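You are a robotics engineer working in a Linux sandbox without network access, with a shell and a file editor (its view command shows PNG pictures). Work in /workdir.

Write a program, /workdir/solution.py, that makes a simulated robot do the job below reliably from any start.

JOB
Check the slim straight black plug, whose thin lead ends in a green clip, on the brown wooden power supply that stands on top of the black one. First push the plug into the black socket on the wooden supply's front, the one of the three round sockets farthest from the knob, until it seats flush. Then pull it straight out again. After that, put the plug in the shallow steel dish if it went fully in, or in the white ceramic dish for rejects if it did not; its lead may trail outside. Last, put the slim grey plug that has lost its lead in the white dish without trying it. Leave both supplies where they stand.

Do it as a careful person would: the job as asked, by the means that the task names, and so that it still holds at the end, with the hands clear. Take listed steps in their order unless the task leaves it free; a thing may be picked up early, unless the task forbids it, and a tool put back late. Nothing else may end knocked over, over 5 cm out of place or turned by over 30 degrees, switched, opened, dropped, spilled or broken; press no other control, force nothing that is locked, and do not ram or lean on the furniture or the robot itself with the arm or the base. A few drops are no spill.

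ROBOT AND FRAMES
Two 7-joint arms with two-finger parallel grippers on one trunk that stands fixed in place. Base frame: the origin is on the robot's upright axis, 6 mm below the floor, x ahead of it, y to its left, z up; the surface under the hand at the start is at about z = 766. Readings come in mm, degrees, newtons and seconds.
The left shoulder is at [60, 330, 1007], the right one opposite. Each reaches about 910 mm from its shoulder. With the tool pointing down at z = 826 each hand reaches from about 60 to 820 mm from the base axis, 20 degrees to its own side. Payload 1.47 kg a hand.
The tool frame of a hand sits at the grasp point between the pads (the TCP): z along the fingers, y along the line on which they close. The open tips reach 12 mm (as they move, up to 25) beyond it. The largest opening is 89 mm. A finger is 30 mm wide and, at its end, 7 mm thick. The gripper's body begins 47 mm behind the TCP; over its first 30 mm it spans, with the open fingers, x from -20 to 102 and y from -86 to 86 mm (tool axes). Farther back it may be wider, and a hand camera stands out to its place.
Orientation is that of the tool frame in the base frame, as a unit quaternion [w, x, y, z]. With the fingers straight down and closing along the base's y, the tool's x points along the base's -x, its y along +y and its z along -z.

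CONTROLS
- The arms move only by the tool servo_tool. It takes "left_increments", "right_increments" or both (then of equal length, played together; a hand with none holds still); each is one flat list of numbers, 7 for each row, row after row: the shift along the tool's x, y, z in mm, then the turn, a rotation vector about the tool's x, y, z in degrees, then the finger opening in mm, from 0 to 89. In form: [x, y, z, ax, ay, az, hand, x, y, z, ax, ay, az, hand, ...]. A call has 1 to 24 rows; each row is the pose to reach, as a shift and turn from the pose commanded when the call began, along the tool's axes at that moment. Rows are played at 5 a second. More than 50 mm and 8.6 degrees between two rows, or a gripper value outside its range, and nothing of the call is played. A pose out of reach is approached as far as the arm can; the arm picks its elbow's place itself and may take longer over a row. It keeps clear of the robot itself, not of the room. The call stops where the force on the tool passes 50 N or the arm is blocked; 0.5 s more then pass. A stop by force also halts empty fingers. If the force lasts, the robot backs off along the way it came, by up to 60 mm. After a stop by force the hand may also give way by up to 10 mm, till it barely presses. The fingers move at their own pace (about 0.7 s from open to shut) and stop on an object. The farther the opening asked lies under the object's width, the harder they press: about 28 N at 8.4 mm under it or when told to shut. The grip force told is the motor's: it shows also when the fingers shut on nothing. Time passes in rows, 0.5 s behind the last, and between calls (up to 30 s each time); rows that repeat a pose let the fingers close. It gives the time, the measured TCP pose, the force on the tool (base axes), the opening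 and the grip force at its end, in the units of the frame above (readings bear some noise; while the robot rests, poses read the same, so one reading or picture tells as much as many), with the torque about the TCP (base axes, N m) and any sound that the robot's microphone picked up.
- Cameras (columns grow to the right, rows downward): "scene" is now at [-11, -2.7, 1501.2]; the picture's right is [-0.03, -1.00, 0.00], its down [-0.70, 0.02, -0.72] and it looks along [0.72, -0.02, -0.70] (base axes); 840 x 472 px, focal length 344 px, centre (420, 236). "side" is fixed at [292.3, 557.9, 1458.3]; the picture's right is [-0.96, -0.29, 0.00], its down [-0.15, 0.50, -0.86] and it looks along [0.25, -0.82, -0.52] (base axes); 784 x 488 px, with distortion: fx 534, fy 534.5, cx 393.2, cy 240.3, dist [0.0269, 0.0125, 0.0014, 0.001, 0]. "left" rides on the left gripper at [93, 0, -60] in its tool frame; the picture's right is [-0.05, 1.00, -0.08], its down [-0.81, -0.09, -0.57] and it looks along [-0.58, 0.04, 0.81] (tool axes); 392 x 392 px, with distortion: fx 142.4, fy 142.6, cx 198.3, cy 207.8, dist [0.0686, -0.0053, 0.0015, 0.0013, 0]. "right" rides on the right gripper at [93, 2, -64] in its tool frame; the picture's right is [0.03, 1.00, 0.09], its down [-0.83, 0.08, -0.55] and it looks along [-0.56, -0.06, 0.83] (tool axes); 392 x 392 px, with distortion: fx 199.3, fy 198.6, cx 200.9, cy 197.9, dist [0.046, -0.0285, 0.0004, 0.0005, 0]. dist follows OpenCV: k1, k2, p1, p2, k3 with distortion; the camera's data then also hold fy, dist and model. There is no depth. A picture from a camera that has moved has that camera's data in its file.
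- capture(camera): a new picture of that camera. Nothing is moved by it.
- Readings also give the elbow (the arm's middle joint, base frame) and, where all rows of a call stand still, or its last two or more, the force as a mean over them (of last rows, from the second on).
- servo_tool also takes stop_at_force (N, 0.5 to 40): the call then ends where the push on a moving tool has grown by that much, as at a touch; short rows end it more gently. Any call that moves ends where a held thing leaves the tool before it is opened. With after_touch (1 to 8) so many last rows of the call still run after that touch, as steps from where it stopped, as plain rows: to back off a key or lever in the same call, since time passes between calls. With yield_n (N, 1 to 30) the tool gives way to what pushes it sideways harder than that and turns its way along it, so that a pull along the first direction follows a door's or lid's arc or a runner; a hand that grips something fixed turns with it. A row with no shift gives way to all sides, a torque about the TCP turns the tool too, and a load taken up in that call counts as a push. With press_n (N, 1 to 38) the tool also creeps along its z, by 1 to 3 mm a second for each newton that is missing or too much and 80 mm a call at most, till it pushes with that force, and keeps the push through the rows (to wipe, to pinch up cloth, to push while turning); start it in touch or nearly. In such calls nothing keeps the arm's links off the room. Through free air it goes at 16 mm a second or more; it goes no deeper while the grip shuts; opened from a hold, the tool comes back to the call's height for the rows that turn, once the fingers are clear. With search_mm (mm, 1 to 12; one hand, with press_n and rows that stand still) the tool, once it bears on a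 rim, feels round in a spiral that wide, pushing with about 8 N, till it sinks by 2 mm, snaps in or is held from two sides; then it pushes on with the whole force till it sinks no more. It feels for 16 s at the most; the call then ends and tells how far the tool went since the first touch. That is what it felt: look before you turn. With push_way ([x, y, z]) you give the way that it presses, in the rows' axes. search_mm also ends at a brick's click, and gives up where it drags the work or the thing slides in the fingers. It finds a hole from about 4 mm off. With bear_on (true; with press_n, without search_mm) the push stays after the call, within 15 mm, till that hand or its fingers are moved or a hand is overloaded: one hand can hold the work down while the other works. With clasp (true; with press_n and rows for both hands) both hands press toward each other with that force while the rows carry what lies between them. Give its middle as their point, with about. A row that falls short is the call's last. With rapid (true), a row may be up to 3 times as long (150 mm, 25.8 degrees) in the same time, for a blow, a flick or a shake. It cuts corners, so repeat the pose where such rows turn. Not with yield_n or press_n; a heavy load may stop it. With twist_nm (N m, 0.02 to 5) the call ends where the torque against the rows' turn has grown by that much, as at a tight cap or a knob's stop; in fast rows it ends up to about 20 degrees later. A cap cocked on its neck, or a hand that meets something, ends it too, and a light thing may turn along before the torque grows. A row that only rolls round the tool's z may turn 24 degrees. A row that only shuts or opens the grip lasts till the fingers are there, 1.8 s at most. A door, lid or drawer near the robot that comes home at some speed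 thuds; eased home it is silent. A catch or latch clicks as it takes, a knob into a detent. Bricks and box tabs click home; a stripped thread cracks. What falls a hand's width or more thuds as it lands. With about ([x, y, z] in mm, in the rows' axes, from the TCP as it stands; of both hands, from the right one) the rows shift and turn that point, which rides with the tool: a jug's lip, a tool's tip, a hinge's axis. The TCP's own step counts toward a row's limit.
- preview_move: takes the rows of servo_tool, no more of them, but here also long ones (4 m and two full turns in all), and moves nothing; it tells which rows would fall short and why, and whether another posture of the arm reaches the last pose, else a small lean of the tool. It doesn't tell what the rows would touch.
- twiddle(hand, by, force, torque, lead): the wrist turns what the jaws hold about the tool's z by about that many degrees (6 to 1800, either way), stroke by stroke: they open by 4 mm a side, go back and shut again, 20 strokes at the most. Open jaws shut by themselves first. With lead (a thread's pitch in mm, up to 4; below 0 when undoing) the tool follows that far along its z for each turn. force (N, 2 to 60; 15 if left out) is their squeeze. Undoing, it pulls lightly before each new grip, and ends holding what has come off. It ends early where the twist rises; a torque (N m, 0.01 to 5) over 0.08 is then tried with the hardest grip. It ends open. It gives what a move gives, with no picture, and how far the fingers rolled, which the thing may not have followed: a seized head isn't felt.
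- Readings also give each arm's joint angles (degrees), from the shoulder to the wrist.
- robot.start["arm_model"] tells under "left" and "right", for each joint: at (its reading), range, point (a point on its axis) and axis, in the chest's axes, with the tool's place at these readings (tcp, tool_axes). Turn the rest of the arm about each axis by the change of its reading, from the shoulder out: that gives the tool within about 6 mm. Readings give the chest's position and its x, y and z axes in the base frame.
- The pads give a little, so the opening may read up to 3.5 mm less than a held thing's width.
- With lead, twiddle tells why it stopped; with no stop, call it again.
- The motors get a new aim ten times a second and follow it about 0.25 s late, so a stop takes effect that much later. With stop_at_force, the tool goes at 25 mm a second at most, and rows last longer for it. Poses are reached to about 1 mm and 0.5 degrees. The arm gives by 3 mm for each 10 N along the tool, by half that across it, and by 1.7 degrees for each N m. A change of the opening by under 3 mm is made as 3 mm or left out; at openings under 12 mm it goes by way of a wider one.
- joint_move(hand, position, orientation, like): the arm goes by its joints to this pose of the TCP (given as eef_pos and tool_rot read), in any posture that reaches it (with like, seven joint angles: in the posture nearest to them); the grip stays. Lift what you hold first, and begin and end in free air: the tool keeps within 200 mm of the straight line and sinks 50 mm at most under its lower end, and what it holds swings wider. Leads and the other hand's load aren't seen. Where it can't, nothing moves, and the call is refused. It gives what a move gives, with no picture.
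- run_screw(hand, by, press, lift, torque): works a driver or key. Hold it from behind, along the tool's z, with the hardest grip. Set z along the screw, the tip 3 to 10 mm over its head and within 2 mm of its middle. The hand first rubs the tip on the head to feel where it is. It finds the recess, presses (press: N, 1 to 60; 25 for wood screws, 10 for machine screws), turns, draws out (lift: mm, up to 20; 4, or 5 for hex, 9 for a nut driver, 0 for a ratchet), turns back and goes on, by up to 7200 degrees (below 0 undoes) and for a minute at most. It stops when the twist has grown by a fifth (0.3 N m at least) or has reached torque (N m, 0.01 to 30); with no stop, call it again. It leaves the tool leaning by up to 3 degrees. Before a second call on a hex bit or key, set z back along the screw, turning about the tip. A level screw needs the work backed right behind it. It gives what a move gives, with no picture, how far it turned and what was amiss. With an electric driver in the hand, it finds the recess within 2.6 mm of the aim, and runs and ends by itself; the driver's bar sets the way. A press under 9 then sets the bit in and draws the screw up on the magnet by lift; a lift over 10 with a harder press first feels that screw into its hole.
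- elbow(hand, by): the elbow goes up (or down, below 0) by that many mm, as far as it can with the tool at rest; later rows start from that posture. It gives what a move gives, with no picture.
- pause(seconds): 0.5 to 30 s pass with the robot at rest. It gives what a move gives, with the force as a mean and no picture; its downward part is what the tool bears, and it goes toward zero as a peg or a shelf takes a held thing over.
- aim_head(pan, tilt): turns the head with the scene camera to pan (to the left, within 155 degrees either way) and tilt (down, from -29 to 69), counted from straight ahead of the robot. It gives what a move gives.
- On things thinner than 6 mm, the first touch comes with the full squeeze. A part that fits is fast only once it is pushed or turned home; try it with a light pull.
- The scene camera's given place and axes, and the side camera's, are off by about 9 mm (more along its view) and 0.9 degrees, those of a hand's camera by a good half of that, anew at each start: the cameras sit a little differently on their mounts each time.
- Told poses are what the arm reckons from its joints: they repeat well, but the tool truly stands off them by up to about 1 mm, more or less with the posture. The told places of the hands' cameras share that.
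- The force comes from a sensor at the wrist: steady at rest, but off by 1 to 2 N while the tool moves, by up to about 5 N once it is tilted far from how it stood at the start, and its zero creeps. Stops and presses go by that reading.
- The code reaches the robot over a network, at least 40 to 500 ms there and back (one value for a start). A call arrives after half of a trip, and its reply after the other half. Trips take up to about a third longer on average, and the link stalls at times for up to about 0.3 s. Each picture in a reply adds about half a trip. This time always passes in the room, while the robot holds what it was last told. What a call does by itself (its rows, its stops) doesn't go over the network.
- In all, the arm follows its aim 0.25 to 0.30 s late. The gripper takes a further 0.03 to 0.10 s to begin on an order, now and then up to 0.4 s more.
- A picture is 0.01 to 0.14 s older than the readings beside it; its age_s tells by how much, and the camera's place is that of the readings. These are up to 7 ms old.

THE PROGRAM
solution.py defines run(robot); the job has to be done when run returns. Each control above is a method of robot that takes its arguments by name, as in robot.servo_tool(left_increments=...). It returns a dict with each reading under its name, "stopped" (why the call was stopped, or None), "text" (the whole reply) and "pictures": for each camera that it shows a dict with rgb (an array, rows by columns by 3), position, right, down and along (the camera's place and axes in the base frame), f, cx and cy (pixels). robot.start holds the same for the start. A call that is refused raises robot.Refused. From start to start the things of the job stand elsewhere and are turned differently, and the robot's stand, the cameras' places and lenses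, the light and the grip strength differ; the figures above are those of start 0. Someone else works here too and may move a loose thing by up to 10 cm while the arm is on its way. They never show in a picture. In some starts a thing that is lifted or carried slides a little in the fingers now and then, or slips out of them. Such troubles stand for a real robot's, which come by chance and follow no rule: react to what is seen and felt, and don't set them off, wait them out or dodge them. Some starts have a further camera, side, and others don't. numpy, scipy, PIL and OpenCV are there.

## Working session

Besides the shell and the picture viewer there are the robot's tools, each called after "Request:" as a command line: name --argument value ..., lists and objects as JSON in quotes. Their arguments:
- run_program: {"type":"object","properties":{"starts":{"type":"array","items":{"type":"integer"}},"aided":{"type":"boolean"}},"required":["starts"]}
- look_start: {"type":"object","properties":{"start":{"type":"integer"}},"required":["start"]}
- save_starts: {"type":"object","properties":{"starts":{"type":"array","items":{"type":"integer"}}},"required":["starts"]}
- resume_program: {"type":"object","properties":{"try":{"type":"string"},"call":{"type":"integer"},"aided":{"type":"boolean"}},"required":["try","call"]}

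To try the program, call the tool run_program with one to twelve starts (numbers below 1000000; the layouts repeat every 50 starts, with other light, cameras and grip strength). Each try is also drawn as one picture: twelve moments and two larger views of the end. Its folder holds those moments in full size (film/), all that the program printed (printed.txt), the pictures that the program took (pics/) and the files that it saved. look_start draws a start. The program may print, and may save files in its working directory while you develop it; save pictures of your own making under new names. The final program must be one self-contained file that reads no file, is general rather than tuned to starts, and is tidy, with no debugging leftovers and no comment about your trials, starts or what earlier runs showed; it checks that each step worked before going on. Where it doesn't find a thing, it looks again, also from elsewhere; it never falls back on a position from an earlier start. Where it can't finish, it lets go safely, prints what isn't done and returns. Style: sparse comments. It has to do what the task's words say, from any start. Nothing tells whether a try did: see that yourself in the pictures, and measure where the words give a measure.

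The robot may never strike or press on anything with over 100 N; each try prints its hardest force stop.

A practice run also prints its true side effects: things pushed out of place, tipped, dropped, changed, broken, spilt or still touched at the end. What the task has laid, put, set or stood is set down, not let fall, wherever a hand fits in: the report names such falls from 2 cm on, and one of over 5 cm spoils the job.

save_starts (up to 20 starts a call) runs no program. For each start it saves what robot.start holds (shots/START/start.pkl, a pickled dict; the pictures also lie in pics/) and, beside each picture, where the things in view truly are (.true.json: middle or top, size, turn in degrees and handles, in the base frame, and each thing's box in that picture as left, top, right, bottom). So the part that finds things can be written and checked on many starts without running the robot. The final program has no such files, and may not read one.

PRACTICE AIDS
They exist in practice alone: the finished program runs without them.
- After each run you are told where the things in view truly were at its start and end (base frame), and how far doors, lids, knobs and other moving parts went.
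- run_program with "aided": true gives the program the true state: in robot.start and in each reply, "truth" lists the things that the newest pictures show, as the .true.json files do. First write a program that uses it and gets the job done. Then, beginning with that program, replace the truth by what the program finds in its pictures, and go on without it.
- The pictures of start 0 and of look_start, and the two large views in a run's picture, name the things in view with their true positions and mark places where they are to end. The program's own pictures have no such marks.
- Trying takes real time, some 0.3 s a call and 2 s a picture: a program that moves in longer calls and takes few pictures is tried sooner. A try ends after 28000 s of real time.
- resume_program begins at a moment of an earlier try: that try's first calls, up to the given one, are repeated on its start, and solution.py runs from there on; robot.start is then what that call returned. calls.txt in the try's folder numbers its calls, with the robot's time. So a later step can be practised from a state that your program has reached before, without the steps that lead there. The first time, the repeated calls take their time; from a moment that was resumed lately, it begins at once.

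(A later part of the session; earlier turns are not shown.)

Request:
run_program --starts '[100,101,102,103,104,105,106,107,108,109]' --aided true

```text
start 100: the program ran to its end; ended at 68 s after 41 calls; force stops 0; side effects: wood plug black is still touched; picture: runs/023_start100/film.png
truly, at the start (base frame, mm): straight black plug middle [520.0, -89.0, 769.0], turned -2.0 degrees; wooden power supply middle [849.0, -143.0, 938.0], turned -92.0 degrees; steel parts dish middle [457.0, -226.0, 774.0], turned 175.0 degrees; straight grey plug middle [447.0, -8.0, 768.0], turned -85.0 degrees; white solvent dish middle [559.0, 32.0, 781.0], turned 177.0 degrees
truly, at the end (base frame, mm): straight black plug middle [520.0, -89.0, 769.0], turned -2.0 degrees; wooden power supply middle [849.0, -143.0, 938.0], turned -92.0 degrees; steel parts dish middle [457.0, -226.0, 774.0], turned 175.0 degrees; straight grey plug middle [447.0, -8.0, 768.0], turned -85.0 degrees; white solvent dish middle [559.0, 32.0, 781.0], turned 177.0 degrees; flux tub middle [656.0, -93.0, 781.0], turned -104.0 degrees; thin green-clip lead middle [446.0, -241.0, 772.0]; iron temperature wheel middle [670.0, -190.0, 783.0], turned to 25.0 degrees (shut -125.0, open 125.0); red supply lead middle [722.0, -34.0, 769.0]; soldering iron middle [731.0, -194.0, 776.0], turned -1.0 degrees; black supply lead middle [720.0, -10.0, 768.0]; angled black plug middle [757.0, -102.0, 778.0], turned -92.0 degrees; angled red plug middle [756.0, -132.0, 778.0], turned -92.0 degrees; dc supply switch middle [757.0, -165.0, 785.0], turned to -12.0 degrees (shut -12.0, open 12.0); voltage knob middle [756.0, -165.0, 815.0], turned to -135.0 degrees (shut -135.0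, open 135.0); black meter lead middle [717.0, -257.0, 767.0]
truly, parts that move: wooden supply switch turns from -12 (shut) to 12 (open) degrees: -12 at the start, -12 to -12 on the way, -12 at the end; wooden supply knob turns from -135 (shut) to 135 (open) degrees: -135 at the start, -135 to -135 on the way, -135 at the end; iron temperature wheel turns from -125 (shut) to 125 (open) degrees: 25 at the start, 25 to 25 on the way, 25 at the end; voltage knob turns from -135 (shut) to 135 (open) degrees: -135 at the start, -135 to -135 on the way, -135 at the end; dc supply switch turns from -12 (shut) to 12 (open) degrees: -12 at the start, -12 to -12 on the way, -12 at the end; nipper handle turns from 0 (shut) to 30 (open) degrees: 29.8 at the start, 29.8 to 29.8 on the way, 29.8 at the end; tweezer leaf turns from 0 (shut) to 3 (open) degrees: 3.2 at the start, 3.2 to 3.2 on the way, 3.2 at the end
y
    kind = _state.setdefault('kind', int(np.sum(self.readings['pictures']['right']['rgb'])) % 6)
                                                ~~~~~~~~~~~~~~~~~~~~~~~~~^^^^^^^^^
KeyError: 'right'

start 101: the program ran to its end; ended at 71 s after 41 calls; force stops 0; side effects: wood plug black is still touched; picture: runs/023_start101/film.png
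truly, at the start (base frame, mm): straight black plug middle [497.0, -40.0, 756.0], turned 2.0 degrees; wooden power supply middle [833.0, -74.0, 925.0], turned -91.0 degrees; steel parts dish middle [413.0, -182.0, 761.0], turned 144.0 degrees; straight grey plug middle [446.0, 43.0, 756.0], turned -82.0 degrees; white solvent dish middle [289.0, 146.0, 769.0], turned -94.0 degrees
truly, at the end (base frame, mm): straight black plug middle [497.0, -40.0, 756.0], turned 2.0 degrees; wooden power supply middle [833.0, -74.0, 925.0], turned -91.0 degrees; steel parts dish middle [413.0, -182.0, 761.0], turned 144.0 degrees; straight grey plug middle [446.0, 43.0, 756.0], turned -82.0 degrees; white solvent dish middle [289.0, 146.0, 769.0], turned -94.0 degrees; flux tub middle [570.0, -8.0, 768.0], turned -135.0 degrees; thin green-clip lead middle [437.0, -203.0, 757.0]; red supply lead middle [696.0, 28.0, 757.0]; soldering iron middle [714.0, -131.0, 764.0], turned 3.0 degrees; black supply lead middle [692.0, 52.0, 756.0]; angled black plug middle [734.0, -38.0, 765.0], turned -88.0 degrees; angled red plug middle [736.0, -68.0, 765.0], turned -88.0 degrees; voltage knob middle [738.0, -100.0, 802.0], turned to -135.0 degrees (shut -135.0, open 135.0); black meter lead middle [706.0, -194.0, 755.0]; lead junction block middle [675.0, 136.0, 757.0], turned 114.0 degrees; tweezer leaf middle [735.0, -195.0, 760.0], turned to 3.2 degrees (shut 0.0, open 3.0)
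truly, parts that move: wooden supply switch turns from -12 (shut) to 12 (open) degrees: -12 at the start, -12 to -12 on the way, -12 at the end; wooden supply knob turns from -135 (shut) to 135 (open) degrees: -135 at the start, -135 to -135 on the way, -135 at the end; voltage knob turns from -135 (shut) to 135 (open) degrees: -135 at the start, -135 to -135 on the way, -135 at the end; iron temperature wheel turns from -125 (shut) to 125 (open) degrees: 25 at the start, 25 to 25 on the way, 25 at the end; dc supply switch turns from -12 (shut) to 12 (open) degrees: -12 at the start, -12 to -12 on the way, -12 at the end; tweezer leaf turns from 0 (shut) to 3 (open) degrees: 3.2 at the start, 3.2 to 3.2 on the way, 3.2 at the end; nipper handle turns from 0 (shut) to 30 (open) degrees: 29.8 at the start, 29.8 to 29.8 on the way, 29.8 at the end
y
    kind = _state.setdefault('kind', int(np.sum(self.readings['pictures']['right']['rgb'])) % 6)
                                                ~~~~~~~~~~~~~~~~~~~~~~~~~^^^^^^^^^
KeyError: 'right'

start 102: the program ran to its end; ended at 85 s after 41 calls; force stops 0; side effects: wood plug black is still touched; picture: runs/023_start102/film.png
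truly, at the start (base frame, mm): straight black plug middle [537.0, -47.0, 755.0], turned 3.0 degrees; wooden power supply middle [870.0, -74.0, 924.0], turned -87.0 degrees; steel parts dish middle [362.0, -39.0, 760.0], turned -66.0 degrees; straight grey plug middle [462.0, 45.0, 754.0], turned -73.0 degrees; white solvent dish middle [403.0, 129.0, 768.0], turned -11.0 degrees
truly, at the end (base frame, mm): straight black plug middle [537.0, -47.0, 755.0], turned 3.0 degrees; wooden power supply middle [870.0, -74.0, 924.0], turned -87.0 degrees; steel parts dish middle [362.0, -39.0, 760.0], turned -66.0 degrees; straight grey plug middle [462.0, 45.0, 754.0], turned -73.0 degrees; white solvent dish middle [403.0, 129.0, 768.0], turned -11.0 degrees; flux tub middle [672.0, -66.0, 767.0], turned -115.0 degrees; thin green-clip lead middle [464.0, -197.0, 751.0]; iron temperature wheel middle [696.0, -136.0, 769.0], turned to 25.0 degrees (shut -125.0, open 125.0); red supply lead middle [735.0, 24.0, 755.0]; soldering iron middle [756.0, -134.0, 762.0], turned 4.0 degrees; black supply lead middle [731.0, 48.0, 754.0]; angled black plug middle [775.0, -41.0, 764.0], turned -87.0 degrees; angled red plug middle [777.0, -71.0, 764.0], turned -87.0 degrees; dc supply switch middle [781.0, -103.0, 772.0], turned to -12.0 degrees (shut -12.0, open 12.0); voltage knob middle [780.0, -103.0, 801.0], turned to -135.0 degrees (shut -135.0, open 135.0); black meter lead middle [748.0, -198.0, 754.0]
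truly, parts that move: wooden supply switch turns from -12 (shut) to 12 (open) degrees: -12 at the start, -12 to -12 on the way, -12 at the end; wooden supply knob turns from -135 (shut) to 135 (open) degrees: -135 at the start, -135 to -135 on the way, -135 at the end; iron temperature wheel turns from -125 (shut) to 125 (open) degrees: 25 at the start, 25 to 25 on the way, 25 at the end; voltage knob turns from -135 (shut) to 135 (open) degrees: -135 at the start, -135 to -135 on the way, -135 at the end; dc supply switch turns from -12 (shut) to 12 (open) degrees: -12 at the start, -12 to -12 on the way, -12 at the end; nipper handle turns from 0 (shut) to 30 (open) degrees: 29.8 at the start, 29.8 to 29.8 on the way, 29.8 at the end
y
    kind = _state.setdefault('kind', int(np.sum(self.readings['pictures']['right']['rgb'])) % 6)
                                                ~~~~~~~~~~~~~~~~~~~~~~~~~^^^^^^^^^
KeyError: 'right'

start 103: the program ran to its end; ended at 81 s after 41 calls; force stops 0; side effects: wood plug black is still touched; picture: runs/023_start103/film.png
truly, at the start (base frame, mm): straight black plug middle [483.0, -79.0, 772.0], turned -4.0 degrees; wooden power supply middle [813.0, -147.0, 941.0], turned -96.0 degrees; steel parts dish middle [416.0, -127.0, 777.0], turned -97.0 degrees; straight grey plug middle [425.0, 19.0, 771.0], turned -89.0 degrees; white solvent dish middle [283.0, 115.0, 784.0], turned 154.0 degrees
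truly, at the end (base frame, mm): straight black plug middle [483.0, -79.0, 772.0], turned -4.0 degrees; wooden power supply middle [813.0, -147.0, 941.0], turned -96.0 degrees; steel parts dish middle [416.0, -127.0, 777.0], turned -97.0 degrees; straight grey plug middle [425.0, 19.0, 771.0], turned -89.0 degrees; white solvent dish middle [283.0, 115.0, 784.0], turned 154.0 degrees; flux tub middle [634.0, -64.0, 784.0], turned -84.0 degrees; thin green-clip lead middle [396.0, -222.0, 768.0]; iron temperature wheel middle [630.0, -187.0, 786.0], turned to 25.0 degrees (shut -125.0, open 125.0); red supply lead middle [688.0, -32.0, 772.0]; black supply lead middle [686.0, -9.0, 771.0]; soldering iron middle [690.0, -192.0, 779.0], turned -3.0 degrees; angled black plug middle [720.0, -102.0, 781.0], turned -94.0 degrees; angled red plug middle [718.0, -132.0, 781.0], turned -94.0 degrees; voltage knob middle [717.0, -164.0, 818.0], turned to -135.0 degrees (shut -135.0, open 135.0); lead junction block middle [679.0, 77.0, 773.0], turned 108.0 degrees; test pin lead middle [601.0, 144.0, 769.0]
truly, parts that move: wooden supply switch turns from -12 (shut) to 12 (open) degrees: -12 at the start, -12 to -12 on the way, -12 at the end; wooden supply knob turns from -135 (shut) to 135 (open) degrees: -135 at the start, -135 to -135 on the way, -135 at the end; voltage knob turns from -135 (shut) to 135 (open) degrees: -135 at the start, -135 to -135 on the way, -135 at the end; iron temperature wheel turns from -125 (shut) to 125 (open) degrees: 25 at the start, 25 to 25 on the way, 25 at the end; dc supply switch turns from -12 (shut) to 12 (open) degrees: -12 at the start, -12 to -12 on the way, -12 at the end; tweezer leaf turns from 0 (shut) to 3 (open) degrees: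 3.2 at the start, 3.2 to 3.2 on the way, 3.2 at the end; nipper handle turns from 0 (shut) to 30 (open) degrees: 29.8 at the start, 29.8 to 29.8 on the way, 29.8 at the end
y
    kind = _state.setdefault('kind', int(np.sum(self.readings['pictures']['right']['rgb'])) % 6)
                                                ~~~~~~~~~~~~~~~~~~~~~~~~~^^^^^^^^^
KeyError: 'right'

start 104: the program ran to its end; ended at 70 s after 41 calls; force stops 0; side effects: wood plug black is still touched; picture: runs/023_start104/film.png
truly, at the start (base frame, mm): straight black plug middle [467.0, -64.0, 768.0], turned -5.0 degrees; wooden power supply middle [793.0, -138.0, 937.0], turned -95.0 degrees; steel parts dish middle [359.0, -205.0, 773.0], turned 111.0 degrees; straight grey plug middle [421.0, 33.0, 767.0], turned -102.0 degrees; white solvent dish middle [342.0, 102.0, 781.0], turned 7.0 degrees; thin green-clip lead middle [392.0, -223.0, 769.0]
truly, at the end (base frame, mm): straight black plug middle [467.0, -64.0, 768.0], turned -5.0 degrees; wooden power supply middle [793.0, -138.0, 937.0], turned -95.0 degrees; steel parts dish middle [359.0, -205.0, 773.0], turned 111.0 degrees; straight grey plug middle [421.0, 33.0, 767.0], turned -102.0 degrees; white solvent dish middle [342.0, 102.0, 781.0], turned 7.0 degrees; flux tub middle [575.0, -7.0, 780.0], turned -107.0 degrees; thin green-clip lead middle [392.0, -222.0, 769.0]; iron temperature wheel middle [612.0, -175.0, 782.0], turned to 25.0 degrees (shut -125.0, open 125.0); red supply lead middle [673.0, -22.0, 768.0]; soldering iron middle [672.0, -182.0, 775.0], turned -4.0 degrees; black supply lead middle [672.0, 2.0, 767.0]; angled black plug middle [703.0, -92.0, 777.0], turned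 -95.0 degrees; angled red plug middle [701.0, -122.0, 777.0], turned -95.0 degrees; dc supply switch middle [700.0, -154.0, 785.0], turned to -12.0 degrees (shut -12.0, open 12.0); voltage knob middle [699.0, -154.0, 814.0], turned to -135.0 degrees (shut -135.0, open 135.0); black meter lead middle [655.0, -244.0, 767.0]
truly, parts that move: wooden supply switch turns from -12 (shut) to 12 (open) degrees: -12 at the start, -12 to -12 on the way, -12 at the end; wooden supply knob turns from -135 (shut) to 135 (open) degrees: -135 at the start, -135 to -135 on the way, -135 at the end; iron temperature wheel turns from -125 (shut) to 125 (open) degrees: 25 at the start, 25 to 25 on the way, 25 at the end; voltage knob turns from -135 (shut) to 135 (open) degrees: -135 at the start, -135 to -135 on the way, -135 at the end; dc supply switch turns from -12 (shut) to 12 (open) degrees: -12 at the start, -12 to -12 on the way, -12 at the end; tweezer leaf turns from 0 (shut) to 3 (open) degrees: 3.2 at the start, 3.2 to 3.2 on the way, 3.2 at the end; nipper handle turns from 0 (shut) to 30 (open) degrees: 29.8 at the start, 29.8 to 29.8 on the way, 29.8 at the end
y
    kind = _state.setdefault('kind', int(np.sum(self.readings['pictures']['right']['rgb'])) % 6)
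                                                ~~~~~~~~~~~~~~~~~~~~~~~~~^^^^^^^^^
KeyError: 'right'

start 105: the program ran to its end; ended at 73 s after 41 calls; force stops 0; side effects: wood plug black is still touched; picture: runs/023_start105/film.png
truly, at the start (base frame, mm): straight black plug middle [470.0, -16.0, 774.0], turned 0.0 degrees; wooden power supply middle [801.0, -63.0, 944.0], turned -91.0 degrees; steel parts dish middle [348.0, -89.0, 780.0], turned 79.0 degrees; straight grey plug middle [421.0, 66.0, 774.0], turned -106.0 degrees; white solvent dish middle [266.0, 44.0, 787.0], turned -16.0 degrees
truly, at the end (base frame, mm): straight black plug middle [469.0, -16.0, 774.0], turned -1.0 degrees; wooden power supply middle [801.0, -63.0, 944.0], turned -91.0 degrees; steel parts dish middle [348.0, -89.0, 780.0], turned 79.0 degrees; straight grey plug middle [421.0, 66.0, 774.0], turned -106.0 degrees; white solvent dish middle [266.0, 44.0, 787.0], turned -16.0 degrees; flux tub middle [593.0, -45.0, 786.0], turned -131.0 degrees; thin green-clip lead middle [387.0, -162.0, 771.0]; red supply lead middle [672.0, 43.0, 775.0]; soldering iron middle [683.0, -117.0, 782.0], turned 0.0 degrees; black supply lead middle [669.0, 67.0, 774.0]; angled black plug middle [708.0, -24.0, 783.0], turned -90.0 degrees; angled red plug middle [707.0, -54.0, 783.0], turned -90.0 degrees; black meter lead middle [671.0, -180.0, 773.0]; lead junction block middle [656.0, 152.0, 776.0], turned 112.0 degrees; tweezer leaf middle [700.0, -182.0, 779.0], turned to 3.2 degrees (shut 0.0, open 3.0); curved tweezers middle [705.0, -179.0, 775.0], turned 46.0 degrees
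truly, parts that move: wooden supply knob turns from -135 (shut) to 135 (open) degrees: -135 at the start, -135 to -135 on the way, -135 at the end; tweezer leaf turns from 0 (shut) to 3 (open) degrees: 3.2 at the start, 3.2 to 3.2 on the way, 3.2 at the end; wooden supply switch turns from -12 (shut) to 12 (open) degrees: -12 at the start, -12 to -12 on the way, -12 at the end; iron temperature wheel turns from -125 (shut) to 125 (open) degrees: 25 at the start, 25 to 25 on the way, 25 at the end; voltage knob turns from -135 (shut) to 135 (open) degrees: -135 at the start, -135 to -135 on the way, -135 at the end; dc supply switch turns from -12 (shut) to 12 (open) degrees: -12 at the start, -12 to -12 on the way, -12 at the end; nipper handle turns from 0 (shut) to 30 (open) degrees: 29.8 at the start, 29.8 to 29.8 on the way, 29.8 at the end
y
    kind = _state.setdefault('kind', int(np.sum(self.readings['pictures']['right']['rgb'])) % 6)
                                                ~~~~~~~~~~~~~~~~~~~~~~~~~^^^^^^^^^
KeyError: 'right'

start 106: the program ran to its end; ended at 88 s after 41 calls; force stops 0; side effects: wood plug black is still touched; picture: runs/023_start106/film.png
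truly, at the start (base frame, mm): straight black plug middle [518.0, -4.0, 766.0], turned 4.0 degrees; wooden power supply middle [852.0, -29.0, 935.0], turned -87.0 degrees; steel parts dish middle [351.0, -183.0, 771.0], turned -115.0 degrees; straight grey plug middle [460.0, 91.0, 766.0], turned -88.0 degrees; white solvent dish middle [353.0, 91.0, 779.0], turned 88.0 degrees
truly, at the end (base frame, mm): straight black plug middle [518.0, -4.0, 766.0], turned 4.0 degrees; wooden power supply middle [852.0, -29.0, 935.0], turned -87.0 degrees; steel parts dish middle [351.0, -183.0, 771.0], turned -115.0 degrees; straight grey plug middle [460.0, 91.0, 766.0], turned -88.0 degrees; white solvent dish middle [353.0, 91.0, 779.0], turned 88.0 degrees; flux tub middle [625.0, 32.0, 778.0], turned -118.0 degrees; thin green-clip lead middle [462.0, -168.0, 763.0]; red supply lead middle [716.0, 69.0, 767.0]; soldering iron middle [738.0, -89.0, 774.0], turned 4.0 degrees; black supply lead middle [711.0, 92.0, 766.0]; angled black plug middle [756.0, 4.0, 775.0], turned -86.0 degrees; angled red plug middle [758.0, -26.0, 775.0], turned -86.0 degrees; dc supply switch middle [762.0, -58.0, 783.0], turned to -12.0 degrees (shut -12.0, open 12.0); voltage knob middle [761.0, -58.0, 812.0], turned to -135.0 degrees (shut -135.0, open 135.0); black meter lead middle [731.0, -153.0, 765.0]; lead junction block middle [693.0, 176.0, 767.0], turned 116.0 degrees
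truly, parts that move: wooden supply switch turns from -12 (shut) to 12 (open) degrees: -12 at the start, -12 to -12 on the way, -12 at the end; wooden supply knob turns from -135 (shut) to 135 (open) degrees: -135 at the start, -135 to -135 on the way, -135 at the end; voltage knob turns from -135 (shut) to 135 (open) degrees: -135 at the start, -135 to -135 on the way, -135 at the end; dc supply switch turns from -12 (shut) to 12 (open) degrees: -12 at the start, -12 to -12 on the way, -12 at the end; iron temperature wheel turns from -125 (shut) to 125 (open) degrees: 25 at the start, 25 to 25 on the way, 25 at the end; tweezer leaf turns from 0 (shut) to 3 (open) degrees: 3.2 at the start, 3.2 to 3.2 on the way, 3.2 at the end; nipper handle turns from 0 (shut) to 30 (open) degrees: 29.8 at the start, 29.8 to 29.8 on the way, 29.8 at the end
y
    kind = _state.setdefault('kind', int(np.sum(self.readings['pictures']['right']['rgb'])) % 6)
                                                ~~~~~~~~~~~~~~~~~~~~~~~~~^^^^^^^^^
KeyError: 'right'

start 107: the program ran to its end; ended at 79 s after 42 calls; force stops 0; side effects: wood plug black is still touched; picture: runs/023_start107/film.png
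truly, at the start (base frame, mm): straight black plug middle [561.0, -79.0, 769.0], turned -4.0 degrees; wooden power supply middle [887.0, -148.0, 938.0], turned -94.0 degrees; steel parts dish middle [373.0, -99.0, 774.0], turned -167.0 degrees; straight grey plug middle [511.0, 1.0, 769.0], turned -100.0 degrees; white solvent dish middle [396.0, 9.0, 782.0], turned -106.0 degrees
truly, at the end (base frame, mm): straight black plug middle [561.0, -79.0, 769.0], turned -4.0 degrees; wooden power supply middle [887.0, -148.0, 938.0], turned -94.0 degrees; steel parts dish middle [373.0, -99.0, 774.0], turned -167.0 degrees; straight grey plug middle [511.0, 1.0, 769.0], turned -100.0 degrees; white solvent dish middle [396.0, 9.0, 782.0], turned -106.0 degrees; thin green-clip lead middle [469.0, -219.0, 766.0]; flux tub middle [692.0, -32.0, 781.0], turned -137.0 degrees; red supply lead middle [766.0, -33.0, 770.0]; soldering iron middle [767.0, -193.0, 777.0], turned -4.0 degrees; black supply lead middle [764.0, -10.0, 769.0]; angled black plug middle [797.0, -103.0, 778.0], turned -94.0 degrees; angled red plug middle [795.0, -133.0, 778.0], turned -94.0 degrees; voltage knob middle [794.0, -165.0, 815.0], turned to -135.0 degrees (shut -135.0, open 135.0); black meter lead middle [751.0, -256.0, 768.0]; lead junction block middle [757.0, 76.0, 770.0], turned 108.0 degrees; tweezer leaf middle [780.0, -259.0, 773.0], turned to 3.2 degrees (shut 0.0, open 3.0)
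truly, parts that move: wooden supply switch turns from -12 (shut) to 12 (open) degrees: -12 at the start, -12 to -12 on the way, -12 at the end; wooden supply knob turns from -135 (shut) to 135 (open) degrees: -135 at the start, -135 to -135 on the way, -135 at the end; voltage knob turns from -135 (shut) to 135 (open) degrees: -135 at the start, -135 to -135 on the way, -135 at the end; iron temperature wheel turns from -125 (shut) to 125 (open) degrees: 25 at the start, 25 to 25 on the way, 25 at the end; dc supply switch turns from -12 (shut) to 12 (open) degrees: -12 at the start, -12 to -12 on the way, -12 at the end; nipper handle turns from 0 (shut) to 30 (open) degrees: 29.8 at the start, 29.8 to 29.8 on the way, 29.8 at the end; tweezer leaf turns from 0 (shut) to 3 (open) degrees: 3.2 at the start, 3.2 to 3.2 on the way, 3.2 at the end
y
    kind = _state.setdefault('kind', int(np.sum(self.readings['pictures']['right']['rgb'])) % 6)
                                                ~~~~~~~~~~~~~~~~~~~~~~~~~^^^^^^^^^
KeyError: 'right'

start 108: the program ran to its end; ended at 81 s after 41 calls; force stops 0; side effects: wood plug black is still touched; picture: runs/023_start108/film.png
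truly, at the start (base frame, mm): straight black plug middle [528.0, -53.0, 771.0], turned 6.0 degrees; wooden power supply middle [865.0, -65.0, 940.0], turned -87.0 degrees; steel parts dish middle [342.0, -263.0, 776.0], turned -165.0 degrees; straight grey plug middle [455.0, 14.0, 771.0], turned -73.0 degrees; white solvent dish middle [318.0, 7.0, 784.0], turned 22.0 degrees
truly, at the end (base frame, mm): straight black plug middle [529.0, -53.0, 771.0], turned 6.0 degrees; wooden power supply middle [865.0, -65.0, 940.0], turned -87.0 degrees; steel parts dish middle [342.0, -263.0, 776.0], turned -165.0 degrees; straight grey plug middle [455.0, 14.0, 771.0], turned -73.0 degrees; white solvent dish middle [318.0, 7.0, 784.0], turned 22.0 degrees; thin green-clip lead middle [474.0, -205.0, 768.0]; flux tub middle [642.0, 25.0, 783.0], turned -109.0 degrees; red supply lead middle [722.0, 28.0, 772.0]; soldering iron middle [751.0, -129.0, 779.0], turned 6.0 degrees; black supply lead middle [717.0, 51.0, 771.0]; angled black plug middle [765.0, -35.0, 780.0], turned -84.0 degrees; angled red plug middle [768.0, -65.0, 780.0], turned -84.0 degrees; dc supply switch middle [774.0, -97.0, 788.0], turned to -12.0 degrees (shut -12.0, open 12.0); voltage knob middle [773.0, -97.0, 817.0], turned to -135.0 degrees (shut -135.0, open 135.0); black meter lead middle [746.0, -194.0, 770.0]; lead junction block middle [695.0, 134.0, 772.0], turned 118.0 degrees
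truly, parts that move: wooden supply switch turns from -12 (shut) to 12 (open) degrees: -12 at the start, -12 to -12 on the way, -12 at the end; wooden supply knob turns from -135 (shut) to 135 (open) degrees: -135 at the start, -135 to -135 on the way, -135 at the end; voltage knob turns from -135 (shut) to 135 (open) degrees: -135 at the start, -135 to -135 on the way, -135 at the end; dc supply switch turns from -12 (shut) to 12 (open) degrees: -12 at the start, -12 to -12 on the way, -12 at the end; iron temperature wheel turns from -125 (shut) to 125 (open) degrees: 25 at the start, 25 to 25 on the way, 25 at the end; nipper handle turns from 0 (shut) to 30 (open) degrees: 29.8 at the start, 29.8 to 29.8 on the way, 29.8 at the end; tweezer leaf turns from 0 (shut) to 3 (open) degrees: 3.2 at the start, 3.2 to 3.2 on the way, 3.2 at the end
y
    kind = _state.setdefault('kind', int(np.sum(self.readings['pictures']['right']['rgb'])) % 6)
                                                ~~~~~~~~~~~~~~~~~~~~~~~~~^^^^^^^^^
KeyError: 'right'

start 109: the program ran to its end; ended at 85 s after 41 calls; force stops 0; side effects: wood plug black is still touched; picture: runs/023_start109/film.png
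truly, at the start (base frame, mm): straight black plug middle [474.0, -41.0, 773.0], turned -2.0 degrees; wooden power supply middle [806.0, -99.0, 942.0], turned -95.0 degrees; steel parts dish middle [327.0, -139.0, 778.0], turned -128.0 degrees; straight grey plug middle [426.0, 52.0, 772.0], turned -105.0 degrees; white solvent dish middle [328.0, 60.0, 785.0], turned -66.0 degrees
truly, at the end (base frame, mm): straight black plug middle [474.0, -41.0, 773.0], turned -2.0 degrees; wooden power supply middle [806.0, -99.0, 942.0], turned -95.0 degrees; steel parts dish middle [327.0, -139.0, 778.0], turned -128.0 degrees; straight grey plug middle [426.0, 52.0, 772.0], turned -105.0 degrees; white solvent dish middle [328.0, 60.0, 785.0], turned -66.0 degrees; flux tub middle [544.0, -14.0, 784.0], turned -63.0 degrees; thin green-clip lead middle [387.0, -184.0, 769.0]; soldering iron middle [684.0, -148.0, 780.0], turned -2.0 degrees; red supply lead middle [677.0, 12.0, 773.0]; black supply lead middle [675.0, 36.0, 772.0]; angled black plug middle [711.0, -56.0, 781.0], turned -92.0 degrees; angled red plug middle [710.0, -86.0, 781.0], turned -92.0 degrees; dc supply switch middle [711.0, -119.0, 789.0], turned to -12.0 degrees (shut -12.0, open 12.0); voltage knob middle [710.0, -119.0, 819.0], turned to -135.0 degrees (shut -135.0, open 135.0); black meter lead middle [671.0, -211.0, 771.0]; lead junction block middle [665.0, 121.0, 774.0], turned 110.0 degrees
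truly, parts that move: wooden supply switch turns from -12 (shut) to 12 (open) degrees: -12 at the start, -12 to -12 on the way, -12 at the end; wooden supply knob turns from -135 (shut) to 135 (open) degrees: -135 at the start, -135 to -135 on the way, -135 at the end; voltage knob turns from -135 (shut) to 135 (open) degrees: -135 at the start, -135 to -135 on the way, -135 at the end; dc supply switch turns from -12 (shut) to 12 (open) degrees: -12 at the start, -12 to -12 on the way, -12 at the end; iron temperature wheel turns from -125 (shut) to 125 (open) degrees: 25 at the start, 25 to 25 on the way, 25 at the end; tweezer leaf turns from 0 (shut) to 3 (open) degrees: 3.2 at the start, 3.2 to 3.2 on the way, 3.2 at the end; nipper handle turns from 0 (shut) to 30 (open) degrees: 29.8 at the start, 29.8 to 29.8 on the way, 29.8 at the end
y
    kind = _state.setdefault('kind', int(np.sum(self.readings['pictures']['right']['rgb'])) % 6)
                                                ~~~~~~~~~~~~~~~~~~~~~~~~~^^^^^^^^^
KeyError: 'right'
```

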